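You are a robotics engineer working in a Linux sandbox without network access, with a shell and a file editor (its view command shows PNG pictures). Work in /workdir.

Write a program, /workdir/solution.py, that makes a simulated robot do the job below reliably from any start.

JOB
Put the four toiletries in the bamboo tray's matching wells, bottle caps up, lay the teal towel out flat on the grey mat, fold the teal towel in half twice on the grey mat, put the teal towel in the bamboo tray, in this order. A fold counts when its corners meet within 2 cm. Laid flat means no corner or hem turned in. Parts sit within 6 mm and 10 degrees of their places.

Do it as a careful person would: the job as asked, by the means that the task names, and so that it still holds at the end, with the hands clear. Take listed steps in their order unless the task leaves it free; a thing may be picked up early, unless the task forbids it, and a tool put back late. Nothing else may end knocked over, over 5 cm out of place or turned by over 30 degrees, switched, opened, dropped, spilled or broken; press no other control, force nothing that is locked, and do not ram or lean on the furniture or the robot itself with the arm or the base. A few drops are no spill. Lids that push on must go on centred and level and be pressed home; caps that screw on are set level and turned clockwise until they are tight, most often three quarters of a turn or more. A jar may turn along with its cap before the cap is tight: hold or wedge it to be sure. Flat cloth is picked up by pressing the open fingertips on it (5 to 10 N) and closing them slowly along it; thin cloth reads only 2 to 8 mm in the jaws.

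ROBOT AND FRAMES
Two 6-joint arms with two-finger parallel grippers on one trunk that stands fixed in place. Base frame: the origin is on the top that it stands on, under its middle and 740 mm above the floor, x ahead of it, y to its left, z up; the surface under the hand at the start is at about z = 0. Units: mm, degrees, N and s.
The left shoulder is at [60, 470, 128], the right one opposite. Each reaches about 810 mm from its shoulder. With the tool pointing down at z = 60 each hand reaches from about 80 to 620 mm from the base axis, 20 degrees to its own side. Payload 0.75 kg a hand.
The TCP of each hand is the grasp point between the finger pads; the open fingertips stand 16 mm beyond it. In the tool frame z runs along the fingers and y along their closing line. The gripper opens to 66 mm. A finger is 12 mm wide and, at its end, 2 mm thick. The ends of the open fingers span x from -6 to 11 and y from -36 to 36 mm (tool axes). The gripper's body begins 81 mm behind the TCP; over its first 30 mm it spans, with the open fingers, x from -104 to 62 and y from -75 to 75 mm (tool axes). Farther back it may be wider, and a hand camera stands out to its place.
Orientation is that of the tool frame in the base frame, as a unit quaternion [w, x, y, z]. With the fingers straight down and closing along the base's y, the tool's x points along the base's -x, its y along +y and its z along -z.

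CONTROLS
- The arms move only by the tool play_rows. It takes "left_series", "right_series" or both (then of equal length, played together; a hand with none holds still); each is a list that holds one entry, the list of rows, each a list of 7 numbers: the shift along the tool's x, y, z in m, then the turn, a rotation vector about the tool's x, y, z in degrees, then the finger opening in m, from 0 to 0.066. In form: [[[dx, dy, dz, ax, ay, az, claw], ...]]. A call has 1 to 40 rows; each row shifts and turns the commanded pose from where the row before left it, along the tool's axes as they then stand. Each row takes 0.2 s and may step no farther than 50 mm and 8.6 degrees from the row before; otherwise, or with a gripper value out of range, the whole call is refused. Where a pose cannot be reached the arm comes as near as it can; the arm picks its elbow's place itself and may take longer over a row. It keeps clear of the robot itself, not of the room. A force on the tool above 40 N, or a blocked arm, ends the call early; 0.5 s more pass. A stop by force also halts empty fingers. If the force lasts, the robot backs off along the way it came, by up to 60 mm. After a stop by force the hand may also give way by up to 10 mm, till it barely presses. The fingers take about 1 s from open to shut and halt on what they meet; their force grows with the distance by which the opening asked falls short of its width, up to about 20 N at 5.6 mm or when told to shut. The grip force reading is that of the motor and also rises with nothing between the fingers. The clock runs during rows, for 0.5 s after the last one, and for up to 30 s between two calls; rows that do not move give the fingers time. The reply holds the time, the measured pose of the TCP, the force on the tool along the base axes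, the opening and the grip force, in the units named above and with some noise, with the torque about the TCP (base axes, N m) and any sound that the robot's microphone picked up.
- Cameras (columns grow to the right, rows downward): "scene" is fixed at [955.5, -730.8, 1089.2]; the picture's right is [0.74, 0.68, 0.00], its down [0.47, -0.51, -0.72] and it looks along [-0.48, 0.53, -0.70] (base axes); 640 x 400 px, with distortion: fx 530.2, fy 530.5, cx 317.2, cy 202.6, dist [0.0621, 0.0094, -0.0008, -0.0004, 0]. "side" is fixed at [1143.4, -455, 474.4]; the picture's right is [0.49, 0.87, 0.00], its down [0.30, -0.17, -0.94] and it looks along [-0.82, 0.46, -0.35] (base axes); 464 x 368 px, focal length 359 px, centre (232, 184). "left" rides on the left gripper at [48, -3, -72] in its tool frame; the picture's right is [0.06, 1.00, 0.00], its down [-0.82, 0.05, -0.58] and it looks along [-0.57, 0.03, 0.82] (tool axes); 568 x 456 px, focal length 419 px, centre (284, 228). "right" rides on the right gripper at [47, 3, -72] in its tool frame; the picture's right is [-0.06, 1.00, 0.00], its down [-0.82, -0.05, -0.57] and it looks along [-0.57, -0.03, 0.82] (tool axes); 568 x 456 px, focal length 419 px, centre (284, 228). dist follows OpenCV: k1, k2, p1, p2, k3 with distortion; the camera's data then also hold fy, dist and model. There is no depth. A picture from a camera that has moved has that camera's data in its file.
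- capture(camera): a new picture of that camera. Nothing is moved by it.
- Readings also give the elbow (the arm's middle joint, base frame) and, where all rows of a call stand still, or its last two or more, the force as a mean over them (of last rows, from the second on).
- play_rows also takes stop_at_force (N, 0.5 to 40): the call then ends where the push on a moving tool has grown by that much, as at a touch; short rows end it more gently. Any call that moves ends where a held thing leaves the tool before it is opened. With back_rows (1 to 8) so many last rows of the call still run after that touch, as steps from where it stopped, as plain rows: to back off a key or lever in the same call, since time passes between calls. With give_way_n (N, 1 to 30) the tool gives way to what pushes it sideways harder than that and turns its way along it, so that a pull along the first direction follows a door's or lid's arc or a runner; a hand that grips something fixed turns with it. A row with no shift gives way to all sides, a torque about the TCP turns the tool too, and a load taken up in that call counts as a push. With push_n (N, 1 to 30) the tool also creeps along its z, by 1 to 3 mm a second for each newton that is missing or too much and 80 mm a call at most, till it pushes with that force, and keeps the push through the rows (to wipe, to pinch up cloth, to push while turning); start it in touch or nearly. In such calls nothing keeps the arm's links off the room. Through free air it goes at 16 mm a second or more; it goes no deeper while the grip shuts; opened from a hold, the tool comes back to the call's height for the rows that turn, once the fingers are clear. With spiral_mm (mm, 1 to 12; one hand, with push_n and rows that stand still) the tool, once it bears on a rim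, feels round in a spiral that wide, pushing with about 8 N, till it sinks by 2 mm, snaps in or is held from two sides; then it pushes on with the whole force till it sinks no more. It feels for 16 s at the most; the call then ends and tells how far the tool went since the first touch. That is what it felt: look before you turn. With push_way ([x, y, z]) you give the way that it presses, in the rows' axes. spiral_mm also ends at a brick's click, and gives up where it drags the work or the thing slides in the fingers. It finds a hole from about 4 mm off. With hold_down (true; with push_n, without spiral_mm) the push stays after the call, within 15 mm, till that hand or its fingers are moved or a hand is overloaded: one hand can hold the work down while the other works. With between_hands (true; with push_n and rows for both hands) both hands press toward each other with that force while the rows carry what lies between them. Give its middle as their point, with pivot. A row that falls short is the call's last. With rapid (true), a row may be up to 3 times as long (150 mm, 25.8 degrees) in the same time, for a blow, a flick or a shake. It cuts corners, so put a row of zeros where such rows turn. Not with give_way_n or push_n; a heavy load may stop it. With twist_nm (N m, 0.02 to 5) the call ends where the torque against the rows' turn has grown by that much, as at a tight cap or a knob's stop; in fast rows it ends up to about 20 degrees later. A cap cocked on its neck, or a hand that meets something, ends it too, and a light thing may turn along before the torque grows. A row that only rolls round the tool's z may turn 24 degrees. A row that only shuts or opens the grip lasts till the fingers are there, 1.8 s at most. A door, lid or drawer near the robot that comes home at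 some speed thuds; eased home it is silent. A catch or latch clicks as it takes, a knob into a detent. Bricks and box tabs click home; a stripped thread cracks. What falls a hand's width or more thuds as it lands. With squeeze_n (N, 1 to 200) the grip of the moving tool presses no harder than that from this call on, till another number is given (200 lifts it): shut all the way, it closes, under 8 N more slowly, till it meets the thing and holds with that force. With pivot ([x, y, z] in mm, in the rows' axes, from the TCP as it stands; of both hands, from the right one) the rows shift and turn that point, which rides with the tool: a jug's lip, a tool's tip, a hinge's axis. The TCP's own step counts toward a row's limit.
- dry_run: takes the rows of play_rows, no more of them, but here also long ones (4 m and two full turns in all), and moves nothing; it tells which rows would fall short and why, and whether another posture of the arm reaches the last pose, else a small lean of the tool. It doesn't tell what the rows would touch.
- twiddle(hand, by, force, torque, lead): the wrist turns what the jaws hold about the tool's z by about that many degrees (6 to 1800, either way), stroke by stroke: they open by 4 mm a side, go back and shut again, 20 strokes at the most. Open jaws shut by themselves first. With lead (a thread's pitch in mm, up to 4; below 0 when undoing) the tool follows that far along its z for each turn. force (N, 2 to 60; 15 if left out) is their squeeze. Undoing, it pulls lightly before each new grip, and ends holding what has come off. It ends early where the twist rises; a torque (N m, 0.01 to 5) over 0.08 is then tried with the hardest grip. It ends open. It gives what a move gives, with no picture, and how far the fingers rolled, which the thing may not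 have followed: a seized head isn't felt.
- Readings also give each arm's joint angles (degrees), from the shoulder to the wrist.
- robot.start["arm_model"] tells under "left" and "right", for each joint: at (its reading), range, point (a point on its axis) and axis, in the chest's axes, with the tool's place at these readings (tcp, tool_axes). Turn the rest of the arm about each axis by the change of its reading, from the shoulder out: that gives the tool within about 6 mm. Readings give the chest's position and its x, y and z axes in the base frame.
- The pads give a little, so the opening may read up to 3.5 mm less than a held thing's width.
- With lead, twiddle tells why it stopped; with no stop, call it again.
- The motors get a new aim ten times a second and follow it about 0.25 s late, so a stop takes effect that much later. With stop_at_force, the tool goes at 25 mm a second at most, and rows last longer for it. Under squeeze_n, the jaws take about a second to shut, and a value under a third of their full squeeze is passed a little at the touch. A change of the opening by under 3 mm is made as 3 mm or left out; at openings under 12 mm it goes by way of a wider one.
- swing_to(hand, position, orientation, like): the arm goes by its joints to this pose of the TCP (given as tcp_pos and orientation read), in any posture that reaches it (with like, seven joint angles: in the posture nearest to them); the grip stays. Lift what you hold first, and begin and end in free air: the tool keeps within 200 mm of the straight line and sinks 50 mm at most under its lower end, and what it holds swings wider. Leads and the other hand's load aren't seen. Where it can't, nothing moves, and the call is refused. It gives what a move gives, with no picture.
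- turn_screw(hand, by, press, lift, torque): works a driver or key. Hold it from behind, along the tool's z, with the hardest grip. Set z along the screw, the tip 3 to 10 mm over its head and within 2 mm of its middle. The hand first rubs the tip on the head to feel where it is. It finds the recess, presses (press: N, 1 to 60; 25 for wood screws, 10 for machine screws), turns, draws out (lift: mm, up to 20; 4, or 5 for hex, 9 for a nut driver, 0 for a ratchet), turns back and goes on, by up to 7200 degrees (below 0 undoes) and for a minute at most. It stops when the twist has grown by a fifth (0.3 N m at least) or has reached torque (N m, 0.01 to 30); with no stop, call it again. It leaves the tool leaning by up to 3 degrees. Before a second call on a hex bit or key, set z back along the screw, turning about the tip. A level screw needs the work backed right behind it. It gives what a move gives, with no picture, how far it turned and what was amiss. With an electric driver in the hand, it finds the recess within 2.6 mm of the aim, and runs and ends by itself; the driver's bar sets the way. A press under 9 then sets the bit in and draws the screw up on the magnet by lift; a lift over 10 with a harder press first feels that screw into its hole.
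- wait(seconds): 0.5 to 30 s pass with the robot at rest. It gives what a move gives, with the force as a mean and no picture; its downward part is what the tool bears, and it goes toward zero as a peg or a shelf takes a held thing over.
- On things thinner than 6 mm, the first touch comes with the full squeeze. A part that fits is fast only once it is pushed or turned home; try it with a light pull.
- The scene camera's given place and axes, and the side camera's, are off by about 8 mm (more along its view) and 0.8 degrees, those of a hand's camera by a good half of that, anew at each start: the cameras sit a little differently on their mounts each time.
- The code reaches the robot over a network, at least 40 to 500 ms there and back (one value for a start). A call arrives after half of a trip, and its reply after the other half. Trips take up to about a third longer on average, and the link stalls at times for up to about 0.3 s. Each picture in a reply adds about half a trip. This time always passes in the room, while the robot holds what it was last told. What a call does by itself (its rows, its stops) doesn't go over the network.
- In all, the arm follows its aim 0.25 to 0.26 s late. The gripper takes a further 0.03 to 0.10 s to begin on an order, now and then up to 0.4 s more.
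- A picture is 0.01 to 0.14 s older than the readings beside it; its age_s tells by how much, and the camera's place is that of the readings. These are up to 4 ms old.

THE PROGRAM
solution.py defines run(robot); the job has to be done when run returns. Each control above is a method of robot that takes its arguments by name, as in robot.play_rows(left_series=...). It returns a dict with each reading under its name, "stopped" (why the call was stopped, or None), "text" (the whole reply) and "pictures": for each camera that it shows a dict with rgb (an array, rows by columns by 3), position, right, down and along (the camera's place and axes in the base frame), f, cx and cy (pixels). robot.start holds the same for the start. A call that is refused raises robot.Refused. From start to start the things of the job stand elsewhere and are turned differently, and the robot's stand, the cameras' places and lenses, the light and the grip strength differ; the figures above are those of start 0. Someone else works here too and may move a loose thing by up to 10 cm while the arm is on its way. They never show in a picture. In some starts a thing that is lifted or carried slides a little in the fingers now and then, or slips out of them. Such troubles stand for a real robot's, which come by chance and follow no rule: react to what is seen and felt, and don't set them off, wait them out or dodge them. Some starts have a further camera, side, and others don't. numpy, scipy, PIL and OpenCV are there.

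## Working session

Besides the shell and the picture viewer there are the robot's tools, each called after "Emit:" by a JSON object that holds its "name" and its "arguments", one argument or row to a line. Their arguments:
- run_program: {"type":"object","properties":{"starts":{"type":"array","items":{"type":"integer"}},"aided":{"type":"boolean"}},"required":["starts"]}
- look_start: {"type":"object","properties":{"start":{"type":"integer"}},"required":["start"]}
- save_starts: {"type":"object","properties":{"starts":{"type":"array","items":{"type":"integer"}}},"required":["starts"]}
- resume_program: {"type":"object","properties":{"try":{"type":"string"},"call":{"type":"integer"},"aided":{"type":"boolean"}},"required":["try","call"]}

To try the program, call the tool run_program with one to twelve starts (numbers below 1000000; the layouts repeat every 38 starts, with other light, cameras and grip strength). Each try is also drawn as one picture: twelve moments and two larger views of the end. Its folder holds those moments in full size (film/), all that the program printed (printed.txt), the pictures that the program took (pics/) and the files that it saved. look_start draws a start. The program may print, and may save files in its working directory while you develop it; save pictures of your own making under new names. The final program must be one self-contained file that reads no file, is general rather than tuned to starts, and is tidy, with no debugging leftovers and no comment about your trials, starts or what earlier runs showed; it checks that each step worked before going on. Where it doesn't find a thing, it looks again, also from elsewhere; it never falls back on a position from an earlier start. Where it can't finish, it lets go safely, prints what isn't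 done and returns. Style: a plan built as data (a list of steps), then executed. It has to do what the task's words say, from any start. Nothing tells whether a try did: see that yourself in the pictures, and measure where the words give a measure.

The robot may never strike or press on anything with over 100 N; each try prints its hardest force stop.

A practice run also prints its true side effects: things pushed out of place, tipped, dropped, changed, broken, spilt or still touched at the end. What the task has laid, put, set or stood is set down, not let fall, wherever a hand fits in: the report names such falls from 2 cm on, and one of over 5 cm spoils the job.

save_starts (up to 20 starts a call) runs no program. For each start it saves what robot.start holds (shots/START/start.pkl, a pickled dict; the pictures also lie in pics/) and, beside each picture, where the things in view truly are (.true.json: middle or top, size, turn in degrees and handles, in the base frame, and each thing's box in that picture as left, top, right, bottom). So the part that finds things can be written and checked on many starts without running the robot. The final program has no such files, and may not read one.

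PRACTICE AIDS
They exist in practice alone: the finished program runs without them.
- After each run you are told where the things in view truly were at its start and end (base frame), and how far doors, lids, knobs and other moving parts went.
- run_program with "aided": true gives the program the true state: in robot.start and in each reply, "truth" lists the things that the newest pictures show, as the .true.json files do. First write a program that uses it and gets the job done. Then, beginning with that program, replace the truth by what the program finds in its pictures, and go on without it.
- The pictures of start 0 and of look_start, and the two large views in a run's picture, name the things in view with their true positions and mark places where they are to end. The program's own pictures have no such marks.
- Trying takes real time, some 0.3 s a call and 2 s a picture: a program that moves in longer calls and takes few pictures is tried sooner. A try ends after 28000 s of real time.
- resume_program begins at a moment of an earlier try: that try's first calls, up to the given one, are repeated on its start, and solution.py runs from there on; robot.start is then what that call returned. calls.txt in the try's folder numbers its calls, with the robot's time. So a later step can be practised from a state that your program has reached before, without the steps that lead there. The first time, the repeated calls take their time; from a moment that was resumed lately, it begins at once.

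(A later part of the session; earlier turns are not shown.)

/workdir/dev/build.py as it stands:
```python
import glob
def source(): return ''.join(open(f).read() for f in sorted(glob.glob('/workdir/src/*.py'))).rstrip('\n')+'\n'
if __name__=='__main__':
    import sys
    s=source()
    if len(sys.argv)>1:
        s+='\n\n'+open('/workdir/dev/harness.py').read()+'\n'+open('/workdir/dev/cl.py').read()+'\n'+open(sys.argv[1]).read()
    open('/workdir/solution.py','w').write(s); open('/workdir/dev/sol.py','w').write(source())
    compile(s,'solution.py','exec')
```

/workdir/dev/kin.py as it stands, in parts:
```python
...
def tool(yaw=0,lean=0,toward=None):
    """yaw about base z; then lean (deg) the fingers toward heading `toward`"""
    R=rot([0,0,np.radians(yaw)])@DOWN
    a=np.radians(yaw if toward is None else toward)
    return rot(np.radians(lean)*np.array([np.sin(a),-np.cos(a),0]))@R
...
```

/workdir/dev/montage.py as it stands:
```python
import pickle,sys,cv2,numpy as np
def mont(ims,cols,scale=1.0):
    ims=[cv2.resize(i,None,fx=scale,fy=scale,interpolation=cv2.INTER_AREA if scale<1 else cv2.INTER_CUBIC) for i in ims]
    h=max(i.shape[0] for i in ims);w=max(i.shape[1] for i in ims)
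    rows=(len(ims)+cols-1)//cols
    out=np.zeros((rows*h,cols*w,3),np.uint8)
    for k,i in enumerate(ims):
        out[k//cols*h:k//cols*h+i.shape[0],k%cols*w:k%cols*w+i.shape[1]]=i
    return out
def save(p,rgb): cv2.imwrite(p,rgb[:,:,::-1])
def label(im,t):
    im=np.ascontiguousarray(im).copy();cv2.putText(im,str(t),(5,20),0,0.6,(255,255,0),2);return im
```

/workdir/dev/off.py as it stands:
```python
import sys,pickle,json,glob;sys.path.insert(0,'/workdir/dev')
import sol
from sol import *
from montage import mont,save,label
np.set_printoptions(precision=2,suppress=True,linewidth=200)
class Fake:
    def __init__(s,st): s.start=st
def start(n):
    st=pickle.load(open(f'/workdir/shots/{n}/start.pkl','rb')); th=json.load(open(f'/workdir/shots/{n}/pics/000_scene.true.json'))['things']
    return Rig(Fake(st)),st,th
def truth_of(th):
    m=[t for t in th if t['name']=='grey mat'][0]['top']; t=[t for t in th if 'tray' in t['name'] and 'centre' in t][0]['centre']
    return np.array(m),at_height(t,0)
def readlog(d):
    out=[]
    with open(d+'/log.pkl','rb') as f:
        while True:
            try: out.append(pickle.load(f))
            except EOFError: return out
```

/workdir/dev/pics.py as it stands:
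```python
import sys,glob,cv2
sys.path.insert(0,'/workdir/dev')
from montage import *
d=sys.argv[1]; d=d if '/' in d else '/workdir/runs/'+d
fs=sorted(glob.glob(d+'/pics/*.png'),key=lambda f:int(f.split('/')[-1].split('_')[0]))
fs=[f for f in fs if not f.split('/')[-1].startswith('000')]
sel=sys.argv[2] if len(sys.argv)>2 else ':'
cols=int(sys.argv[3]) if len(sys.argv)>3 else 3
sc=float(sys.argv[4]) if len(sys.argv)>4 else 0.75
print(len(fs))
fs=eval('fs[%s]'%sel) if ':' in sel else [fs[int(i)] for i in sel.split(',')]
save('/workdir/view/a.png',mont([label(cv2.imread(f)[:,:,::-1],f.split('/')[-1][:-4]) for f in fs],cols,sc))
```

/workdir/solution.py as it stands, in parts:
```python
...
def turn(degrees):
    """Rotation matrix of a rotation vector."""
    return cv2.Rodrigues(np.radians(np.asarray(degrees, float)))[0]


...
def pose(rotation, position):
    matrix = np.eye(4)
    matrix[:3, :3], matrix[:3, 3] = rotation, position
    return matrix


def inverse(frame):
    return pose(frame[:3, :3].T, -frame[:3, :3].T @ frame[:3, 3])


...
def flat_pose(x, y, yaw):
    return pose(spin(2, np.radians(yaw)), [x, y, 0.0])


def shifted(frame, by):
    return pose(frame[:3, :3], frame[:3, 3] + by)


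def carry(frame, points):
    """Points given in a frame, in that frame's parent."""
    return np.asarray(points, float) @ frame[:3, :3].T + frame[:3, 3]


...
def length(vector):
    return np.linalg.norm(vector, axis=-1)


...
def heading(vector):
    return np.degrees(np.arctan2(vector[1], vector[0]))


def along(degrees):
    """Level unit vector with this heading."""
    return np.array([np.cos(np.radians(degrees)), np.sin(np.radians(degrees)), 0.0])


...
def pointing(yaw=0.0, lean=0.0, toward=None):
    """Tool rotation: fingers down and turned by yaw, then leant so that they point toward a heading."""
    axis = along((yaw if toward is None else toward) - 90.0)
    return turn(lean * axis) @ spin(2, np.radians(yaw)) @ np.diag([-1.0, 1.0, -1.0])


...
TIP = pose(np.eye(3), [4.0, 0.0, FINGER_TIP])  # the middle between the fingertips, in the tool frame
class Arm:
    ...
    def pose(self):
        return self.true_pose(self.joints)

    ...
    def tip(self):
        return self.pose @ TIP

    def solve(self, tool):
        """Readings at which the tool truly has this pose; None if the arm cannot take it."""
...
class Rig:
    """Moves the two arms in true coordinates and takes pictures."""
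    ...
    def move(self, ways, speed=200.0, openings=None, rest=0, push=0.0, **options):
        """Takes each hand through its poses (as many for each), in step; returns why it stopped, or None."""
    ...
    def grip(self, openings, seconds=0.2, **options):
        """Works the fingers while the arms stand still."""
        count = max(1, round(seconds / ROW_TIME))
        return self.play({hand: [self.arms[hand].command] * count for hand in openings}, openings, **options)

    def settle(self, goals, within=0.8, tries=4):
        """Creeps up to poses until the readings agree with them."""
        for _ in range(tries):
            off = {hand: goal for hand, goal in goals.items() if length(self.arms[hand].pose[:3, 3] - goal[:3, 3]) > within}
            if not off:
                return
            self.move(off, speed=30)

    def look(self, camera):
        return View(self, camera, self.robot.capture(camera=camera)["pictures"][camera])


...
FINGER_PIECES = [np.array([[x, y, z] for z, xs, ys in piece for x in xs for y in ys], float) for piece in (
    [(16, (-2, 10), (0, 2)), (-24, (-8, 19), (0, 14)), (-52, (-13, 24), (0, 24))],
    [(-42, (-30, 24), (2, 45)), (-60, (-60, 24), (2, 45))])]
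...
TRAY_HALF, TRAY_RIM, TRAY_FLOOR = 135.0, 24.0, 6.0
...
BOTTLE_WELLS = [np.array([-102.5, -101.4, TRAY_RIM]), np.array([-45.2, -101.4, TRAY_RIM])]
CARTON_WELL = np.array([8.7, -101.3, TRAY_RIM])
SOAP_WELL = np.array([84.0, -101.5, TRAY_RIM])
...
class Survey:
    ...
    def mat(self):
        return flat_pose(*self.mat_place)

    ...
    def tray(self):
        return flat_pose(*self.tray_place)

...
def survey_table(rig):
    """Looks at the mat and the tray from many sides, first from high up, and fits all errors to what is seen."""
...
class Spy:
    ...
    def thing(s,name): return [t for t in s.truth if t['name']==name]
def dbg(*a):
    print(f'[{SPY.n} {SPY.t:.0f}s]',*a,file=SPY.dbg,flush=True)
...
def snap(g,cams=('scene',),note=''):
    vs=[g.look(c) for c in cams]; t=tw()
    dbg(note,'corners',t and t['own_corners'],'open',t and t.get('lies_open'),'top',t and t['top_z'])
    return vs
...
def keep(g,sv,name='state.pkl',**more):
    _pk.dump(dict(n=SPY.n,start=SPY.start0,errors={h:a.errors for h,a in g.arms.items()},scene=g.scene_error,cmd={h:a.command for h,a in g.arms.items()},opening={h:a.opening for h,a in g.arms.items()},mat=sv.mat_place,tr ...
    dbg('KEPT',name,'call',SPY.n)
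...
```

```bash
cd /workdir && cat > src/50_things.py <<'E'


# ---------------------------------------------------------------- toiletries: shapes and grasps

@dataclass(frozen=True, eq=False)
class Kind:
    """A toiletry. Its own frame lies in the middle of its foot and has the tray's axes when it stands in its well."""
    name: str
    size: tuple
    wells: list
    grip_height: float
    grip_yaws: tuple
    round: bool = False


SOAP = Kind("soap", (62.0, 46.0, 22.0), [SOAP_WELL], 9.0, (0, 180))
CARTON = Kind("toothpaste", (20.0, 40.0, 75.0), [CARTON_WELL], 38.0, (0, 90, 180, 270))
BOTTLE = Kind("shampoo", (30.0, 30.0, 78.0), BOTTLE_WELLS, 32.0, tuple(range(0, 360, 15)), round=True)
WALL_BEYOND_TRAY = 285.0
FINGER_ROOM = 9.0


def box_points(low, high, step):
    """Points all over the faces of a box."""
    axes = [np.linspace(a, b, int(np.ceil((b - a) / step)) + 1) for a, b in zip(low, high)]
    points = np.stack(np.meshgrid(*axes), axis=-1).reshape(-1, 3)
    return points[np.any((points == low) | (points == high), axis=1)]


FINGER_POINTS = np.array([piece[i] + share * (piece[j] - piece[i]) for piece in FINGER_PIECES for share in np.linspace(0, 1, 6)
                          for i in range(len(piece) - 4) for j in range(i // 4 * 4 + 4, i // 4 * 4 + 8)])
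BODY_POINTS = np.r_[box_points([-104, -75, -111], [62, 75, -81], 19), box_points([26, -24, -100], [74, 24, -54], 16),
                    box_points([-45, -45, -240], [45, 45, -111], 45)]


def hand_points(opening):
    """Points on the outside of a hand, in its tool frame."""
    finger = FINGER_POINTS + [0, opening / 2, 0]
    return np.r_[finger, finger * [1, -1, 1], BODY_POINTS]


@dataclass(eq=False)
class Thing:
    kind: Kind
    pose: np.ndarray

    @property
    def middle(self):
        return carry(self.pose, [0, 0, self.kind.size[2] / 2])

    def outline(self):
        """Points on its outside, in its own frame."""
        x, y, z = self.kind.size
        points = box_points([-x / 2, -y / 2, 0], [x / 2, y / 2, z], 10)
        if self.kind.round:
            points[:, :2] *= np.minimum(1, x / 2 / np.maximum(length(points[:, :2]), 1))[:, None]
        return points

    def distance(self, points):
        half = np.array(self.kind.size) / 2
        local = np.abs(carry(inverse(self.pose), points) - [0, 0, half[2]])
        if self.kind.round:
            local[..., 0], local[..., 1] = length(local[..., :2]), 0
        return length(np.maximum(local - half, 0)) + np.minimum((local - half).max(axis=-1), 0)

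    def width(self, tool):
        """Its width along a tool's closing line."""
        line = np.abs(self.pose[:3, :3].T @ tool[:3, 1])
        return self.kind.size[0] if self.kind.round else float(line @ self.kind.size)


def clearance(points, things, tray):
    """The least distance of points from the things, the tray and the wall."""
    on_tray = carry(inverse(tray), points)
    beyond = np.abs(on_tray) - [TRAY_HALF, TRAY_HALF, TRAY_RIM]
    return min([length(np.maximum(beyond, 0)).min(), tray[1, 3] + WALL_BEYOND_TRAY - points[..., 1].max()]
               + [thing.distance(points).min() for thing in things])
E
cat > dev/exp_t1.py <<'E'
def truth_things():
    out=[]
    for t in SPY.truth:
        k={'boxed soap':SOAP,'toothpaste carton':CARTON,'little shampoo bottle':BOTTLE}.get(t['name'])
        if k and 'centre' in t: out.append(Thing(k,flat_pose(*t['centre'][:2],t['yaw']+90)))
    return out
def near(arm,tool,most=24):
    axis=along(heading(tool[:3,3]-arm.shoulder)-90); tip=tool@TIP
    for lean in range(0,most+1,2):
        T=[pose(turn((lean-l)*axis)@tip[:3,:3],tip[:3,3])@inverse(TIP) for l in (0,2)]
        if all(arm.solve(t) is not None for t in T): return T[0],lean
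    return None,None
def plan(g,tray,things,placed,free):
    arm=g.arms['left']; best=None
    for th in things:
        others=[t for t in things+placed if t is not th]; well=[w for k,w in free if k is th.kind][0]
        for yaw in th.kind.grip_yaws:
            for lean in (0,-8,8,-16,16,-24,24,-32,32):
                G=pose(pointing(yaw,lean),[0,0,th.kind.grip_height])@inverse(TIP)
                T,extra=near(arm,th.pose@G,8)
                if T is None: continue
                o=min(66,th.width(th.pose@G)+2*FINGER_ROOM)
                c=clearance(carry(T,hand_points(o)),others,tray)
                for ty in (0,180):
                    goal=tray@flat_pose(*well[:2],ty-(yaw if th.kind.round else 0)); goal[2,3]=6 if th.kind is not SOAP else 17
                    q=arm.solve(goal@G)
                    if q is None or arm.solve(shifted(goal@G,[0,0,45])) is None: continue
                    c2=min([t.distance(carry(goal@G,hand_points(o))).min() for t in placed]+[99])
                    q0=arm.solve(T)
                    cost=-3*min(c,20)-3*min(c2,12)+0.5*abs(lean)+2*extra+0.06*abs(np.degrees(q0[5]-q[5]))+0.03*abs(np.degrees(q0[5]))+0.1*length(th.pose[:3,3]-goal[:3,3])+(20 if th.kind is SOAP else 0)+(8 if th.kind is CARTON and yaw%180==0 else 0)
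                    if best is None or cost<best[0]: best=(cost,th,G,T,goal,o,well,(yaw,lean,extra,ty,round(c),round(c2)))
    return best
def run(robot):
    robot=Spy(robot); g=Rig(robot); robot.rig=g
    try: body(robot,g)
    except Exception: dbg(_tb.format_exc())
def body(robot,g):
    sv=survey_table(g); h='left'; arm=g.arms[h]; tray=sv.tray; M=sv.mat[:3,3]
    snap(g); things=truth_things()
    tt=[t for t in SPY.truth if 'tray' in t['name'] and 'centre' in t][0]; mt=SPY.thing('grey mat')[0]
    dbg('CAL tray',sv.tray_place[:2]-tt['centre'][:2],round(sv.tray_place[2],1),'mat',sv.mat_place[:2]-mt['top'][:2],round(sv.mat_place[2],1),'n',len(things))
    keep(g,sv,'cal.pkl')
    g.move({'left':pose(pointing(0,0),tray[:3,3]+[30,-110,250]),'right':pose(pointing(0,0),M+[-90,-300,250])},rest=1); g.look(h); g.look('right'); g.look('scene')
    things=truth_things()
    g.move({h:pose(pointing(40,-15),tray[:3,3]+[40,40,250])},rest=1); g.look(h)
    free=[(k,w) for k in (SOAP,CARTON,BOTTLE) for w in k.wells]; placed=[]
    while things:
        cost,th,G,T,goal,o,well,info=plan(g,tray,things,placed,free); dbg('PLAN',th.kind.name,th.pose[:2,3],info)
        up=lambda T,z: near(arm,shifted(T,[0,0,z-(T@TIP)[2,3]]),40)[0]
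        g.move({h:[up(arm.pose,140),up(T,140),up(T,100)]},openings={h:66},rest=1); g.look(h)
        now=min([t for t in truth_things() if t.kind is th.kind],key=lambda t:length(t.pose[:3,3]-th.pose[:3,3]))
        if length(now.pose[:3,3]-th.pose[:3,3])>3:
            dbg('MOVED',now.pose[:2,3]); th.pose=now.pose; continue
        g.move({h:[up(T,max(45,th.kind.grip_height+25)),T]},speed=80,openings={h:o},rest=1); g.settle({h:T}); g.look(h)
        g.grip({h:0},0.6); st(g,h,'grip'); T1=arm.pose; g.look(h)
        hz=th.kind.grip_height+100; P=goal@G
        s=g.move({h:[up(T,th.kind.grip_height+40),up(T,hz),up(P,hz),up(P,th.kind.grip_height+34)]},speed=150,rest=1); g.settle({h:up(P,th.kind.grip_height+34)}); st(g,h,'above'); g.look(h)
        dbg('truth',[(t['centre'],t['yaw'],t['tilt']) for t in SPY.truth if 'centre' in t and 'yaw' in t and length(np.array(t['centre'][:2])-goal[:2,3])<25],'goal',goal[:2,3])
        g.move({h:up(P,th.kind.grip_height+18)},speed=30,rest=1); st(g,h,'in'); dbg('off',arm.pose[:3,3]-up(P,th.kind.grip_height+18)[:3,3])
        if th.kind is not SOAP: g.move({h:P},speed=30,rest=1); dbg('off',arm.pose[:3,3]-P[:3,3],SPY.last['left_wrist_force'])
        g.grip({h:o-6},0.4)
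        g.move({h:[up(P,105)]},speed=100,rest=1); g.look(h)
        dbg('END',th.kind.name,[(t['centre'],t['yaw'],t['tilt']) for t in SPY.truth if 'centre' in t and 'yaw' in t and length(np.array(t['centre'][:2])-goal[:2,3])<25],'goal',goal[:2,3])
        things.remove(th); th.pose=goal; placed.append(th); free=[(k,w) for k,w in free if w is not well]
    g.move({h:pose(pointing(-90,0),tray[:3,3]+[0,30,200])},rest=1); g.look(h); g.look('scene')
    keep(g,sv)
E
python3 dev/build.py dev/exp_t1.py && python3 - <<'E'
import sys; sys.path.insert(0,'/workdir'); sys.path.insert(0,'/workdir/dev')
import solution as S, off, numpy as np, time
for n in range(38):
    _,st,th=off.start(n); g=S.Rig(off.Fake(st)); M,T=off.truth_of(th)
    class P: truth=th
    S.SPY=P; things=S.truth_things(); tray=S.flat_pose(*T[:2],0); free=[(k,w) for k in (S.SOAP,S.CARTON,S.BOTTLE) for w in k.wells]; placed=[]; s=''; t0=time.time()
    while things:
        b=S.plan(g,tray,things,placed,free)
        if b is None: s+=' NONE'; break
        cost,t,G,Tt,goal,o,well,info=b; s+=f' {t.kind.name[:3]}{info}'
        things.remove(t); t.pose=goal; placed.append(t); free=[(k,w) for k,w in free if w is not well]
    print(n,s.replace(', ',','),round(time.time()-t0,1))
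E
```

```text
0  too(270,0,0,0,24,99) sha(300,0,0,0,41,50) soa(180,0,0,180,39,15) sha(240,0,0,0,24,19) 1.6
1  too(270,0,0,0,30,99) sha(225,0,0,0,32,50) sha(135,-16,0,180,20,11) soa(180,-24,0,180,18,48) 1.3
2  too(270,0,0,0,22,99) soa(180,0,0,180,41,15) sha(270,0,0,0,45,50) sha(45,-8,0,180,25,16) 1.8
3  too(270,0,0,0,25,99) soa(0,0,0,180,23,23) sha(345,0,0,0,23,50) sha(270,-8,0,180,22,16) 1.8
4  too(90,0,0,180,32,99) sha(105,0,0,0,24,50) sha(225,0,0,0,19,19) soa(180,0,0,0,11,23) 1.2
5  sha(105,0,0,0,20,99) too(270,0,0,0,66,39) sha(225,-24,0,180,20,11) soa(0,24,0,180,34,56) 1.1
6  too(90,0,0,180,68,99) sha(0,-8,0,180,23,55) sha(45,0,0,0,32,19) soa(0,0,0,180,5,23) 1.3
7  too(270,0,0,0,20,99) sha(255,0,0,0,21,50) sha(330,0,0,0,38,19) soa(0,0,0,0,3,15) 1.3
8  too(270,0,0,180,20,99) sha(195,0,0,0,21,50) sha(105,8,0,0,36,16) soa(0,0,4,180,25,23) 1.1
9  too(90,8,0,180,22,99) soa(0,0,0,0,39,15) sha(105,0,0,0,49,50) sha(315,0,0,180,23,23) 1.8
10  too(90,0,0,180,60,99) sha(150,0,0,180,21,41) sha(210,-8,0,180,19,16) soa(180,0,0,0,6,23) 1.2
11  sha(30,0,0,0,21,99) sha(255,0,0,0,60,24) too(0,-8,0,180,28,22) soa(180,0,0,180,11,15) 0.8
12  sha(105,8,0,0,20,99) sha(135,0,0,0,22,24) too(180,0,0,180,39,30) soa(180,0,0,0,10,23) 0.8
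13  too(270,0,0,0,37,99) sha(90,0,0,0,23,50) sha(195,0,0,0,23,19) soa(0,0,0,180,42,23) 1.3
14  too(0,0,0,0,19,99) sha(135,0,0,0,26,50) sha(300,0,0,0,24,19) soa(0,0,0,180,35,23) 1.2
15  too(270,0,0,0,31,99) soa(180,0,0,180,48,15) sha(0,0,0,0,30,50) sha(315,-16,0,180,23,11) 1.8
16  too(270,0,0,0,24,99) sha(225,0,0,0,24,50) sha(330,-16,0,180,57,11) soa(0,0,0,0,8,15) 1.0
17  too(270,8,0,0,21,99) sha(300,8,0,0,58,64) sha(30,0,0,0,41,19) soa(180,0,4,180,43,15) 1.1
18  sha(225,0,0,0,23,99) sha(15,0,0,0,43,24) soa(0,0,0,0,44,46) too(0,0,0,0,24,30) 0.8
19  too(270,0,0,0,58,99) soa(0,0,0,0,24,15) sha(30,0,0,0,38,50) sha(135,-16,0,180,20,11) 1.8
20  too(270,0,0,180,33,99) sha(105,0,0,0,21,50) sha(120,0,0,0,35,19) soa(180,0,0,0,6,23) 1.3
21  too(270,0,0,180,31,99) sha(195,0,0,0,35,50) soa(0,-8,0,180,38,16) sha(330,-8,0,180,23,16) 1.5
22  sha(60,0,0,0,24,99) too(90,0,0,0,21,39) soa(0,0,0,0,33,15) sha(120,-24,0,180,23,11) 1.4
23  too(90,0,0,180,18,99) soa(0,0,0,180,26,23) sha(75,0,0,0,21,50) sha(165,0,0,0,38,19) 1.8
24  sha(15,0,0,0,24,99) sha(315,0,0,0,20,24) soa(0,0,2,180,22,39) too(0,-32,0,0,16,32) 0.9
25  sha(330,0,0,0,44,99) sha(135,8,4,0,32,16) too(180,-32,0,180,16,42) soa(180,0,0,0,3,23) 0.7
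26  too(90,8,0,180,19,99) sha(75,0,0,0,39,50) sha(300,0,0,0,29,19) soa(180,8,0,0,31,34) 1.2
27  too(270,0,0,0,36,99) soa(0,0,0,0,55,15) sha(135,0,0,0,25,50) sha(0,-24,0,180,26,11) 1.8
28  sha(15,0,0,180,26,99) sha(120,0,0,0,20,24) soa(0,0,0,0,31,46) too(0,-24,0,180,24,12) 0.9
29  too(90,0,0,180,34,99) sha(180,0,0,0,24,50) sha(60,0,0,180,20,23) soa(0,0,0,0,8,15) 1.3
30  too(90,0,0,180,28,99) sha(15,0,0,0,62,50) sha(300,-16,0,180,24,11) soa(0,0,0,180,6,23) 1.2
31  sha(300,0,0,0,24,99) too(270,0,0,0,30,39) soa(0,0,0,0,23,15) sha(255,0,0,180,26,23) 1.4
32  too(180,0,0,180,28,99) sha(165,0,0,0,22,50) sha(285,0,0,0,25,19) soa(0,8,0,180,20,34) 1.3
33  sha(165,0,0,180,74,99) soa(180,0,0,0,52,75) sha(45,0,0,180,20,23) too(90,0,0,180,21,7) 1.1
34  sha(225,0,0,0,41,99) too(0,8,0,0,22,27) soa(0,0,0,180,17,23) sha(135,-8,0,180,21,16) 1.3
35  too(90,0,0,180,30,99) sha(300,0,0,0,21,50) sha(330,0,0,0,35,19) soa(0,-8,0,180,27,16) 1.2
36  too(270,0,0,0,30,99) sha(225,0,0,0,30,50) sha(120,-8,0,180,22,16) soa(0,0,0,0,12,15) 1.3
37  too(90,0,0,180,30,99) sha(150,0,0,0,20,50) soa(0,0,0,180,20,23) sha(225,0,0,0,23,19) 1.5
```

Emit:
{"name": "run_program", "arguments": {
  "starts": [0,5,7,8,24,28,33,12],
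  "aided": true
}}

```text
start 0: the program ran to its end; ended at 151 s after 102 calls; force stops 0; side effects: none; picture: runs/022_start0/film.png
truly, at the start (base frame, mm): boxed soap middle [543.0, 242.0, 11.0], turned 55.0 degrees; toothpaste carton middle [548.0, 405.0, 38.0], turned -41.0 degrees; little shampoo bottle middle [562.0, 322.0, 39.0], turned 7.0 degrees; little shampoo bottle middle [534.0, 494.0, 39.0], turned 70.0 degrees; teal towel middle [405.0, -295.0, 21.0], its own corners [[426.0, -331.0, 3.0], [330.0, -385.0, 16.0], [382.0, -164.0, 3.0], [542.0, -282.0, 3.0]], 33% lying open; grey mat top [385.0, -30.0, 0.0], turned 90.0 degrees; bamboo tray top [338.0, 391.0, 6.0], turned 90.0 degrees; bamboo tray middle [338.0, 360.0, 12.0], turned 90.0 degrees
truly, at the end (base frame, mm): boxed soap middle [422.0, 258.0, 27.0], turned 90.0 degrees; toothpaste carton middle [346.0, 258.0, 44.0], turned -90.0 degrees; little shampoo bottle middle [234.0, 259.0, 45.0], turned -10.0 degrees; little shampoo bottle middle [292.0, 258.0, 45.0], turned 30.0 degrees; teal towel middle [405.0, -295.0, 21.0], its own corners [[426.0, -331.0, 3.0], [330.0, -385.0, 16.0], [382.0, -164.0, 3.0], [542.0, -282.0, 3.0]], 33% lying open; grey mat top [385.0, -30.0, 0.0], turned 90.0 degrees; bamboo tray top [338.0, 391.0, 6.0], turned 90.0 degrees; bamboo tray middle [338.0, 360.0, 12.0], turned 90.0 degrees

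start 5: the program ran to its end; ended at 34 s after 29 calls; force stops 0; side effects: none; picture: runs/022_start5/film.png
truly, at the start (base frame, mm): boxed soap middle [615.0, 204.0, 11.0], turned 178.0 degrees; toothpaste carton middle [609.0, 432.0, 38.0], turned -91.0 degrees; little shampoo bottle middle [412.0, 536.0, 39.0], turned -54.0 degrees; little shampoo bottle middle [587.0, 331.0, 39.0], turned -168.0 degrees; teal towel middle [485.0, -437.0, 21.0], its own corners [[510.0, -472.0, 3.0], [436.0, -540.0, 9.0], [452.0, -307.0, 3.0], [611.0, -411.0, 3.0]], 31% lying open; grey mat top [435.0, -80.0, 0.0], turned 90.0 degrees; bamboo tray top [388.0, 341.0, 6.0], turned 90.0 degrees; bamboo tray middle [388.0, 310.0, 12.0], turned 90.0 degrees
truly, at the end (base frame, mm): boxed soap middle [615.0, 204.0, 11.0], turned 178.0 degrees; toothpaste carton middle [609.0, 432.0, 38.0], turned -91.0 degrees; little shampoo bottle middle [412.0, 536.0, 39.0], turned -54.0 degrees; little shampoo bottle middle [587.0, 331.0, 39.0], turned -168.0 degrees; teal towel middle [485.0, -437.0, 21.0], its own corners [[510.0, -472.0, 3.0], [436.0, -540.0, 9.0], [452.0, -307.0, 3.0], [611.0, -411.0, 3.0]], 31% lying open; grey mat top [435.0, -80.0, 0.0], turned 90.0 degrees; bamboo tray top [388.0, 341.0, 6.0], turned 90.0 degrees; bamboo tray middle [388.0, 310.0, 12.0], turned 90.0 degrees

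start 7: the program ran to its end; ended at 152 s after 104 calls; force stops 2, the hardest at 42 N; side effects: none; picture: runs/022_start7/film.png
truly, at the start (base frame, mm): boxed soap middle [515.0, 319.0, 11.0], turned -174.0 degrees; toothpaste carton middle [574.0, 289.0, 38.0], turned -91.0 degrees; little shampoo bottle middle [527.0, 391.0, 39.0], turned 71.0 degrees; little shampoo bottle middle [531.0, 471.0, 39.0], turned -24.0 degrees; teal towel middle [401.0, -281.0, 19.0], its own corners [[432.0, -308.0, 2.0], [349.0, -385.0, 14.0], [343.0, -155.0, 3.0], [539.0, -232.0, 3.0]], 34% lying open; grey mat top [385.0, 20.0, 0.0], turned 90.0 degrees; bamboo tray top [338.0, 441.0, 6.0], turned 90.0 degrees; bamboo tray middle [338.0, 410.0, 12.0], turned 90.0 degrees
truly, at the end (base frame, mm): boxed soap middle [424.0, 309.0, 35.0], turned -90.0 degrees; toothpaste carton middle [345.0, 313.0, 48.0], turned -90.0 degrees; little shampoo bottle middle [234.0, 301.0, 45.0], turned 9.0 degrees; little shampoo bottle middle [293.0, 299.0, 45.0], turned -63.0 degrees; teal towel middle [401.0, -281.0, 19.0], its own corners [[432.0, -308.0, 2.0], [349.0, -385.0, 14.0], [343.0, -155.0, 3.0], [539.0, -232.0, 3.0]], 34% lying open; grey mat top [385.0, 20.0, 0.0], turned 90.0 degrees; bamboo tray top [338.0, 432.0, 6.0], turned 90.0 degrees; bamboo tray middle [338.0, 401.0, 12.0], turned 90.0 degrees

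start 8: the program ran to its end; ended at 141 s after 109 calls; force stops 0; side effects: none; picture: runs/022_start8/film.png
truly, at the start (base frame, mm): boxed soap middle [591.0, 198.0, 11.0], turned 161.0 degrees; toothpaste carton middle [559.0, 296.0, 38.0], turned 75.0 degrees; little shampoo bottle middle [634.0, 280.0, 39.0], turned 179.0 degrees; little shampoo bottle middle [554.0, 366.0, 39.0], turned 87.0 degrees; teal towel middle [484.0, -451.0, 21.0], its own corners [[511.0, -483.0, 3.0], [427.0, -553.0, 16.0], [446.0, -323.0, 3.0], [613.0, -423.0, 3.0]], 32% lying open; grey mat top [435.0, -80.0, 0.0], turned 90.0 degrees; bamboo tray top [388.0, 341.0, 6.0], turned 90.0 degrees; bamboo tray middle [388.0, 310.0, 12.0], turned 90.0 degrees
truly, at the end (base frame, mm): boxed soap middle [470.0, 208.0, 35.0], turned 90.0 degrees; toothpaste carton middle [401.0, 216.0, 46.0], turned 90.0 degrees; little shampoo bottle middle [367.0, 183.0, 40.0], turned -134.0 degrees; little shampoo bottle middle [288.0, 170.0, 39.0], turned 2.0 degrees; teal towel middle [484.0, -451.0, 21.0], its own corners [[511.0, -483.0, 3.0], [427.0, -553.0, 16.0], [446.0, -323.0, 3.0], [613.0, -423.0, 3.0]], 32% lying open; grey mat top [435.0, -80.0, 0.0], turned 90.0 degrees; bamboo tray top [391.0, 332.0, 6.0], turned 90.0 degrees; bamboo tray middle [391.0, 301.0, 12.0], turned 90.0 degrees

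start 24: the program ran to its end; ended at 146 s after 110 calls; force stops 0; side effects: none; picture: runs/022_start24/film.png
truly, at the start (base frame, mm): boxed soap middle [587.0, 204.0, 11.0], turned 164.0 degrees; toothpaste carton middle [429.0, 537.0, 38.0], turned 144.0 degrees; little shampoo bottle middle [560.0, 432.0, 39.0], turned -12.0 degrees; little shampoo bottle middle [576.0, 332.0, 39.0], turned -89.0 degrees; teal towel middle [399.0, -403.0, 20.0], its own corners [[427.0, -431.0, 3.0], [360.0, -513.0, 16.0], [344.0, -287.0, 3.0], [534.0, -332.0, 5.0]], 33% lying open; grey mat top [435.0, -80.0, 0.0], turned 90.0 degrees; bamboo tray top [388.0, 341.0, 6.0], turned 90.0 degrees; bamboo tray middle [388.0, 310.0, 12.0], turned 90.0 degrees
truly, at the end (base frame, mm): boxed soap middle [458.0, 210.0, 27.0], turned 89.0 degrees; toothpaste carton middle [404.0, 212.0, 40.0], turned -90.0 degrees; little shampoo bottle middle [310.0, 209.0, 43.0], turned -42.0 degrees; little shampoo bottle middle [262.0, 215.0, 47.0], turned -100.0 degrees; teal towel middle [399.0, -403.0, 20.0], its own corners [[427.0, -431.0, 3.0], [360.0, -513.0, 16.0], [344.0, -287.0, 3.0], [534.0, -332.0, 5.0]], 33% lying open; grey mat top [435.0, -80.0, 0.0], turned 90.0 degrees; bamboo tray top [374.0, 343.0, 6.0], turned 90.0 degrees; bamboo tray middle [374.0, 312.0, 12.0], turned 90.0 degrees

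start 28: the program ran to its end; ended at 139 s after 99 calls; force stops 1, the hardest at 40 N; side effects: none; picture: runs/022_start28/film.png
truly, at the start (base frame, mm): boxed soap middle [530.0, 334.0, 11.0], turned -65.0 degrees; toothpaste carton middle [530.0, 628.0, 38.0], turned -156.0 degrees; little shampoo bottle middle [512.0, 517.0, 39.0], turned -173.0 degrees; little shampoo bottle middle [534.0, 440.0, 39.0], turned 144.0 degrees; teal towel middle [340.0, -344.0, 20.0], its own corners [[363.0, -382.0, 3.0], [259.0, -434.0, 17.0], [321.0, -210.0, 4.0], [477.0, -330.0, 3.0]], 33% lying open; grey mat top [385.0, 20.0, 0.0], turned 90.0 degrees; bamboo tray top [338.0, 441.0, 6.0], turned 90.0 degrees; bamboo tray middle [338.0, 410.0, 12.0], turned 90.0 degrees
truly, at the end (base frame, mm): boxed soap middle [421.0, 309.0, 27.0], turned -89.0 degrees; toothpaste carton middle [330.0, 313.0, 52.0], turned 96.0 degrees; little shampoo bottle middle [290.0, 309.0, 46.0], turned 152.0 degrees; little shampoo bottle middle [237.0, 309.0, 45.0], turned 75.0 degrees; teal towel middle [340.0, -344.0, 20.0], its own corners [[363.0, -382.0, 3.0], [259.0, -434.0, 17.0], [321.0, -210.0, 4.0], [477.0, -330.0, 3.0]], 33% lying open; grey mat top [385.0, 20.0, 0.0], turned 90.0 degrees; bamboo tray top [338.0, 441.0, 6.0], turned 90.0 degrees; bamboo tray middle [338.0, 410.0, 12.0], turned 90.0 degrees

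start 33: the program ran to its end; ended at 164 s after 111 calls; force stops 0; side effects: none; picture: runs/022_start33/film.png
truly, at the start (base frame, mm): boxed soap middle [495.0, 203.0, 11.0], turned -13.0 degrees; toothpaste carton middle [578.0, 601.0, 38.0], turned 80.0 degrees; little shampoo bottle middle [613.0, 275.0, 39.0], turned -55.0 degrees; little shampoo bottle middle [592.0, 530.0, 39.0], turned 107.0 degrees; teal towel middle [401.0, -327.0, 20.0], its own corners [[406.0, -362.0, 3.0], [298.0, -379.0, 10.0], [431.0, -192.0, 3.0], [532.0, -369.0, 3.0]], 33% lying open; grey mat top [435.0, 20.0, 0.0], turned 90.0 degrees; bamboo tray top [388.0, 441.0, 6.0], turned 90.0 degrees; bamboo tray middle [388.0, 410.0, 12.0], turned 90.0 degrees
truly, at the end (base frame, mm): boxed soap middle [557.0, 226.0, 11.0], turned -22.0 degrees; toothpaste carton middle [397.0, 309.0, 44.0], turned 90.0 degrees; little shampoo bottle middle [287.0, 308.0, 45.0], turned -74.0 degrees; little shampoo bottle middle [342.0, 309.0, 45.0], turned 45.0 degrees; teal towel middle [401.0, -327.0, 20.0], its own corners [[406.0, -362.0, 3.0], [298.0, -379.0, 10.0], [431.0, -192.0, 3.0], [532.0, -369.0, 3.0]], 33% lying open; grey mat top [435.0, 20.0, 0.0], turned 90.0 degrees; bamboo tray top [388.0, 441.0, 6.0], turned 90.0 degrees; bamboo tray middle [388.0, 410.0, 12.0], turned 90.0 degrees

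start 12: the program ran to its end; ended at 131 s after 100 calls; force stops 0; side effects: none; picture: runs/022_start12/film.png
truly, at the start (base frame, mm): boxed soap middle [522.0, 299.0, 11.0], turned -1.0 degrees; toothpaste carton middle [570.0, 363.0, 38.0], turned 164.0 degrees; little shampoo bottle middle [579.0, 417.0, 39.0], turned -163.0 degrees; little shampoo bottle middle [509.0, 385.0, 39.0], turned -173.0 degrees; teal towel middle [328.0, -377.0, 20.0], its own corners [[341.0, -417.0, 3.0], [249.0, -453.0, 5.0], [346.0, -240.0, 3.0], [463.0, -390.0, 3.0]], 32% lying open; grey mat top [385.0, -30.0, 0.0], turned 90.0 degrees; bamboo tray top [338.0, 391.0, 6.0], turned 90.0 degrees; bamboo tray middle [338.0, 360.0, 12.0], turned 90.0 degrees
truly, at the end (base frame, mm): boxed soap middle [427.0, 258.0, 35.0], turned -90.0 degrees; toothpaste carton middle [352.0, 257.0, 62.0], turned 90.0 degrees; little shampoo bottle middle [298.0, 254.0, 63.0], turned 133.0 degrees; little shampoo bottle middle [238.0, 258.0, 39.0], turned 131.0 degrees; teal towel middle [328.0, -377.0, 20.0], its own corners [[341.0, -417.0, 3.0], [249.0, -453.0, 5.0], [346.0, -240.0, 3.0], [463.0, -390.0, 3.0]], 32% lying open; grey mat top [385.0, -30.0, 0.0], turned 90.0 degrees; bamboo tray top [325.0, 388.0, 6.0], turned 88.0 degrees; bamboo tray middle [324.0, 357.0, 12.0], turned 88.0 degrees
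```

```bash
cd /workdir; for s in 0 5 7 8 24 28 33 12; do echo "== $s"; grep -v -E "KEPT|corners|\] in left|above" runs/022_start$s/dbg.txt | cut -c1-170 | head -${N:-14}; done
```

```text
== 0
[22 28s] CAL tray [-0.3 -1.4] -0.3 mat [-2.1 -1.8] -0.2 n 4
[28 38s] PLAN toothpaste [548. 405.] (270, 0, 0, 0, 24, 99)
[36 52s] grip left [551.2 402.   53.9] gap 18.9 F [9.0, -1.4, 0.5] grip 18.1
[42 60s] truth [([347.0, 258.0, 68.0], -90.0, 0)] goal [345.8 257.3]
[43 62s] off [-1.4  0.7 -1.3]
[44 64s] off [-0.4  0.9  3. ] [0.5, 0.8, 15.4]
[47 67s] END toothpaste [([346.0, 258.0, 44.0], -90.0, 0)] goal [345.8 257.3]
[47 67s] PLAN shampoo [562. 322.] (285, 0, 0, 0, 36, 50)
[56 83s] grip left [567.7 322.   47.8] gap 28.2 F [-0.6, 0.7, 2.4] grip 20.2
[63 92s] truth [([233.0, 259.0, 71.0], -10.0, 0)] goal [234.6 257.8]
[64 95s] off [ 0.6 -0.5  1.7]
[65 96s] off [ 1.  -0.2  2. ] [1.2, -1.4, 18.6]
[68 100s] END shampoo [([234.0, 259.0, 45.0], -10.0, 0)] goal [234.6 257.8]
[68 100s] PLAN soap [543. 242.] (180, 0, 0, 180, 40, 15)
== 5
[22 25s] CAL tray [-5.8  1.1] 0.2 mat [-4.3  1. ] 0.2 n 4
[28 33s] PLAN shampoo [587. 331.] (105, 0, 0, 0, 20, 99)
[28 33s] Traceback (most recent call last):
  File "solution.py", line 838, in run
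    try: body(robot,g)
         ~~~~^^^^^^^^^
  File "solution.py", line 853, in body
    g.move({h:[up(arm.pose,140),up(T,140),up(T,100)]},openings={h:66},rest=1); g.look(h)
    ~~~~~~^^^^^^^^^^^^^^^^^^^^^^^^^^^^^^^^^^^^^^^^^^^^^^^^^^^^^^^^^^^^^^^^^^^
  File "solution.py", line 286, in move
    return self.play({hand: self.arms[hand].commands(path, push) for hand, path in paths.items()}, openings, **options)
           ~~~~~~~~~^^^^^^^^^^^^^^^^^^^^^^^^^^^^^^^^^^^^^^^^^^^^^^^^^^^^^^^^^^^^^^^^^^^^^^^^^^^^^^^^^^^^^^^^^^^^^^^^^^^
  File "solution.py", line 302, in play
    reply = self.take(self.robot.play_rows(**series, **options))
== 7
[22 27s] CAL tray [ 2.1 -1.6] -0.1 mat [ 1.1 -2.1] -0.2 n 4
[28 36s] PLAN toothpaste [574. 289.] (270, 0, 0, 0, 20, 99)
[37 52s] grip left [575.  285.4  52.8] gap 18.4 F [-17.5, 6.5, 0.1] grip 30.8
[42 58s] truth [([347.0, 306.0, 71.0], -90.0, 1)] goal [348.6 307. ]
[43 60s] off [1.3 1.3 4.8]
[44 62s] off [5.5 5.  1.4] [1.2, 4.9, 20.8]
[47 65s] END toothpaste [([349.0, 312.0, 48.0], -90.0, 32)] goal [348.6 307. ]
[47 65s] PLAN shampoo [527. 391.] (255, 0, 0, 0, 21, 50)
[56 82s] grip left [529.9 393.6  47.4] gap 27.8 F [-12.0, 2.1, 0.0] grip 33.1
[60 88s] truth [([235.0, 308.0, 73.0], 15.0, 0)] goal [237.4 307.2]
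[61 89s] off [ 2.7 -1.5  6.1]
[62 91s] STOP stopped in row 4 (left hand): the force on the tool passed its limit at 41 N (the readings are from after the stop); the commanded pose is now the measured 
[62 91s] off [ 4.5 -5.6 15.5] [-0.3, 0.2, 1.5]
[65 94s] END shampoo [([238.0, 300.0, 45.0], 9.0, 0)] goal [237.4 307.2]
== 8
[22 24s] CAL tray [-4.  -0.6] -0.3 mat [-6.  -1.1] -0.3 n 4
[28 32s] PLAN toothpaste [559. 296.] (270, 0, 0, 180, 22, 99)
[36 43s] grip left [558.7 301.1  54. ] gap 18.6 F [18.9, -5.9, 2.0] grip 22.4
[43 51s] truth [([395.0, 206.0, 72.0], 90.0, 1)] goal [392.1 208.1]
[44 52s] off [0.8 0.3 4.8]
[45 54s] off [ 4.3  5.6 -0.5] [2.8, 2.1, 13.7]
[48 58s] END toothpaste [([401.0, 216.0, 47.0], 90.0, 41)] goal [392.1 208.1]
[48 58s] PLAN shampoo [554. 366.] (195, 0, 0, 0, 25, 50)
[57 71s] grip left [556.3 367.3  47.8] gap 28.4 F [-9.4, 1.3, 1.0] grip 24.6
[63 78s] truth [([281.0, 209.0, 74.0], 74.0, 0)] goal [280.9 208.6]
[64 80s] off [ 0.9 -0.6  5.1]
[65 82s] off [ 4.8 -4.   9.4] [-0.8, 1.1, 27.5]
[68 85s] END shampoo [([287.0, 204.0, 63.0], 77.0, 2)] goal [280.9 208.6]
[68 85s] PLAN shampoo [634. 280.] (105, 8, 0, 0, 36, 16)
== 24
[22 25s] CAL tray [ 3.6 -0.1] -0.3 mat [ 1.6 -0.6] -0.3 n 4
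[28 33s] PLAN shampoo [576. 332.] (15, 0, 0, 0, 24, 99)
[37 46s] grip left [580.2 332.6  47.1] gap 28.2 F [-10.0, 2.7, -1.1] grip 32.8
[44 54s] truth [([289.0, 209.0, 73.0], -106.0, 0)] goal [288.6 209. ]
[45 56s] off [-0.7 -1.5 -0.9]
[46 58s] off [-0.8  0.1  0.4] [-2.1, 0.2, 11.9]
[49 61s] END shampoo [([288.0, 209.0, 45.0], -105.0, 0)] goal [288.6 209. ]
[49 61s] PLAN shampoo [560. 432.] (300, 0, 0, 0, 23, 24)
[58 74s] grip left [561.8 433.2  44.2] gap 28.2 F [1.8, 0.7, 5.7] grip 33.0
[64 81s] truth [([349.0, 209.0, 75.0], -28.0, 0)] goal [345.9 208.7]
[65 83s] off [ 0.  -0.7  3.9]
[66 85s] off [ 1.9 -2.9 12.6] [-5.1, 3.2, 30.0]
[69 88s] END shampoo [([326.0, 207.0, 43.0], -46.0, 55)] goal [345.9 208.7]
[69 88s] PLAN soap [587. 204.] (180, -8, 0, 180, 22, 59)
== 28
[22 25s] CAL tray [-1.7  1. ] 0.1 mat [-0.4  0.7] 0.1 n 4
[28 33s] PLAN shampoo [534. 440.] (15, 0, 0, 180, 26, 99)
[37 49s] grip left [534.5 436.2  48. ] gap 28.0 F [-3.3, 0.6, 1.4] grip 30.0
[40 53s] truth [([236.0, 308.0, 73.0], 76.0, 0)] goal [234.1 309.3]
[41 55s] off [-0.5 -1.  -0.2]
[42 57s] off [0.4 0.2 0.4] [0.3, 0.5, 4.8]
[45 60s] END shampoo [([236.0, 309.0, 45.0], 75.0, 0)] goal [234.1 309.3]
[45 60s] PLAN shampoo [512. 517.] (120, 0, 0, 0, 22, 24)
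[54 77s] grip left [516.4 519.7  47.1] gap 28.3 F [-11.9, -1.7, -0.1] grip 29.7
[57 82s] truth [([291.0, 308.0, 74.0], 151.0, 0)] goal [291.4 309.4]
[58 83s] off [ 0.2 -0.6  0.4]
[59 85s] off [-0.   0.1 -1.4] [1.4, -1.7, 7.5]
[62 89s] END shampoo [([291.0, 309.0, 45.0], 151.0, 0)] goal [291.4 309.4]
[62 89s] PLAN soap [530. 334.] (0, 0, 0, 0, 32, 46)
== 33
[22 28s] CAL tray [-0.   0.4] 0.0 mat [0.7 0.3] 0.1 n 4
[28 38s] PLAN shampoo [613. 275.] (165, 0, 0, 180, 74, 99)
[37 56s] grip left [609.9 273.   48.6] gap 27.9 F [-7.1, 2.4, 2.7] grip 28.8
[42 63s] truth [([285.0, 309.0, 72.0], -75.0, 0)] goal [285.5 308.9]
[43 65s] off [-0.6  0.2 -0.9]
[44 66s] off [ 0.6 -1.1  0.1] [3.0, -1.2, 11.8]
[47 70s] END shampoo [([287.0, 308.0, 45.0], -74.0, 0)] goal [285.5 308.9]
[47 70s] PLAN soap [495. 203.] (180, 0, 0, 0, 53, 75)
[56 85s] grip left [495.5 199.9  24.6] gap 0.0 F [-11.7, 6.7, 0.1] grip 23.1
[63 94s] truth [] goal [472.  308.9]
[64 96s] off [0.4 0.1 0.4]
[67 101s] END soap [] goal [472.  308.9]
[67 101s] PLAN shampoo [592. 530.] (45, 0, 0, 180, 20, 23)
[75 114s] grip left [588.8 526.2  46.3] gap 28.2 F [11.0, 0.9, -0.4] grip 28.7
== 12
[22 24s] CAL tray [-3.3  2.4] 0.2 mat [-1.2  2.4] 0.3 n 4
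[28 32s] PLAN shampoo [509. 385.] (105, 8, 0, 0, 20, 99)
[36 43s] grip left [510.7 385.8  49. ] gap 27.9 F [8.5, -2.5, 0.3] grip 33.0
[42 50s] truth [([233.0, 258.0, 73.0], 166.0, 1)] goal [232.6 260.6]
[43 52s] off [5.4 0.1 2.7]
[44 53s] off [5.  0.1 2.5] [5.2, 0.9, 17.9]
[47 57s] END shampoo [([244.0, 258.0, 40.0], 149.0, 74)] goal [232.6 260.6]
[47 57s] PLAN shampoo [579. 417.] (135, 0, 0, 0, 22, 24)
[54 68s] grip left [582.4 420.9  50.9] gap 28.3 F [15.5, -1.9, -3.8] grip 33.0
[61 76s] truth [([293.0, 257.0, 71.0], 135.0, 0)] goal [289.9 260.8]
[62 78s] off [ 1.8 -1.9  6.5]
[63 79s] off [ 4.6 -3.   7.9] [-1.9, 1.7, 32.4]
[66 83s] END shampoo [([297.0, 254.0, 63.0], 133.0, 0)] goal [289.9 260.8]
[66 83s] PLAN toothpaste [570. 363.] (180, 0, 0, 180, 39, 30)
```

```bash
cd /workdir && python3 dev/pics.py 022_start0 14:31 6 0.55
```

```text
41
```

View /workdir/view/a.png

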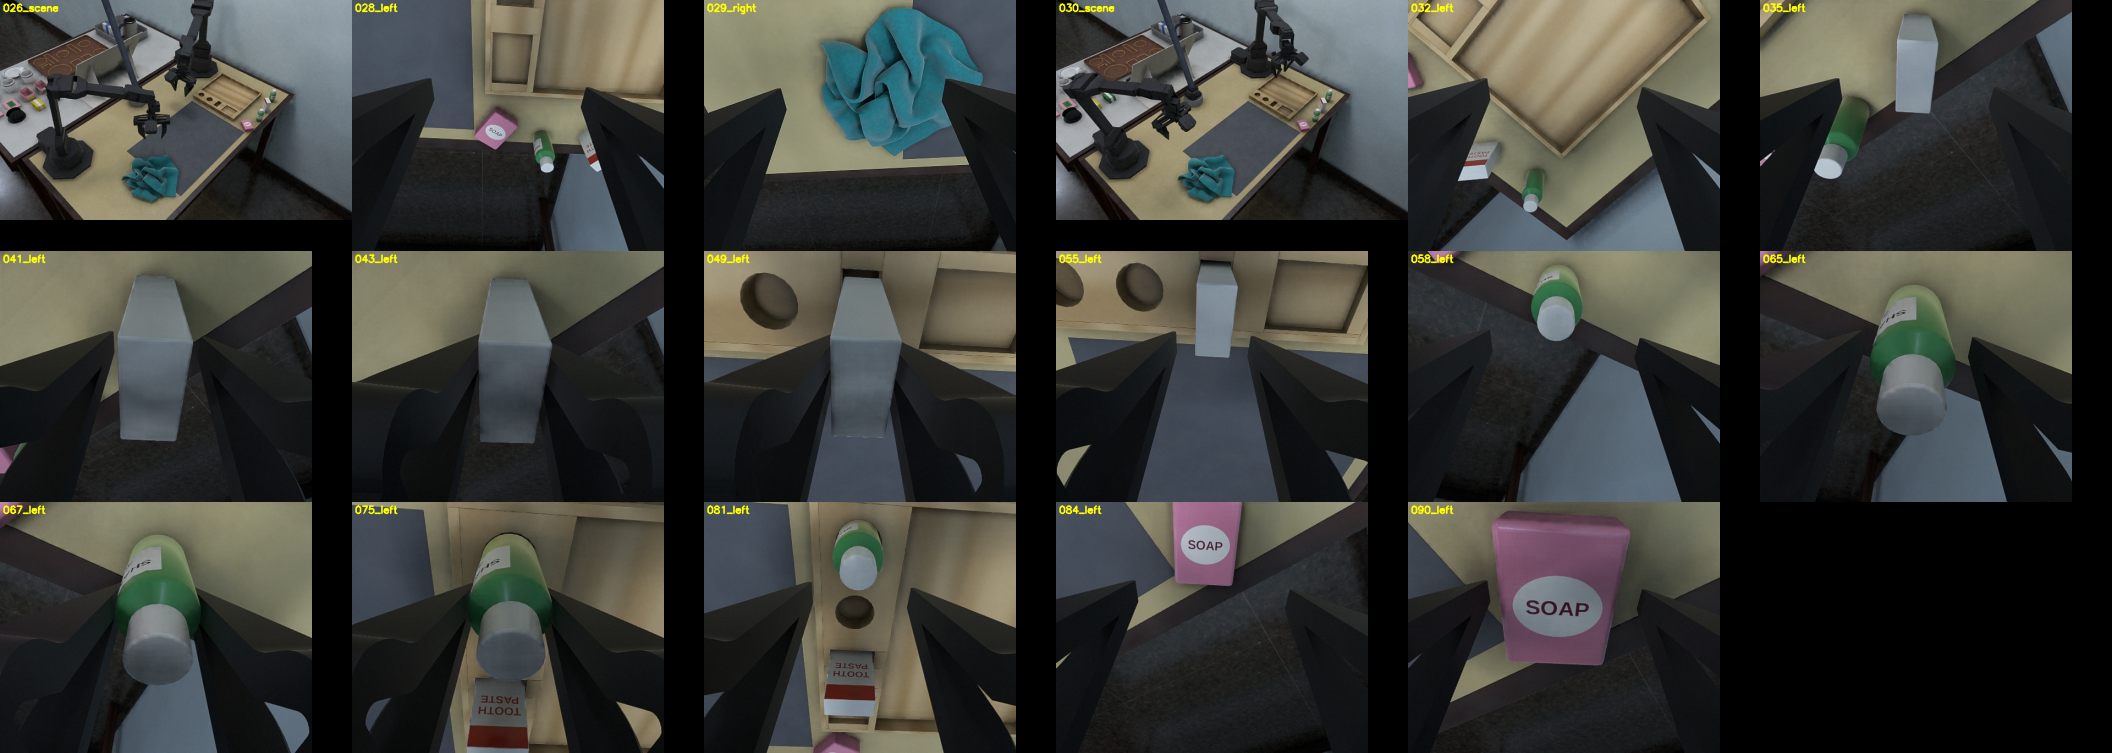

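```bash
cd /workdir && tail -4 runs/022_start5/dbg.txt | cut -c1-400; python3 - <<'E'
import sys; sys.path.insert(0,'dev')
from off import *
import cv2
ims=[]
for s,idx in ((0,[6,7]),(7,[0,1,2,3]),(8,[0,1,2,3]),(24,[2,3])):
    L=readlog(f'runs/022_start{s}')
    caps=[(i,d) for i,(n,kw,d) in enumerate(L) if n=='capture' and kw['camera']=='left' and i>28]
    ab=[c for k,c in enumerate(caps) if k%5==3]
    for i,d in ab[:4] if s!=0 else ab[2:4]:
        ims.append(label(d['pictures']['left']['rgb'][:300,90:480].copy(),f'{s}@{i}'))
save('view/a.png',mont(ims[:12],4,1.2))
E
```

```text
Refused: row 2 steps farther than a row can; nothing moved
```

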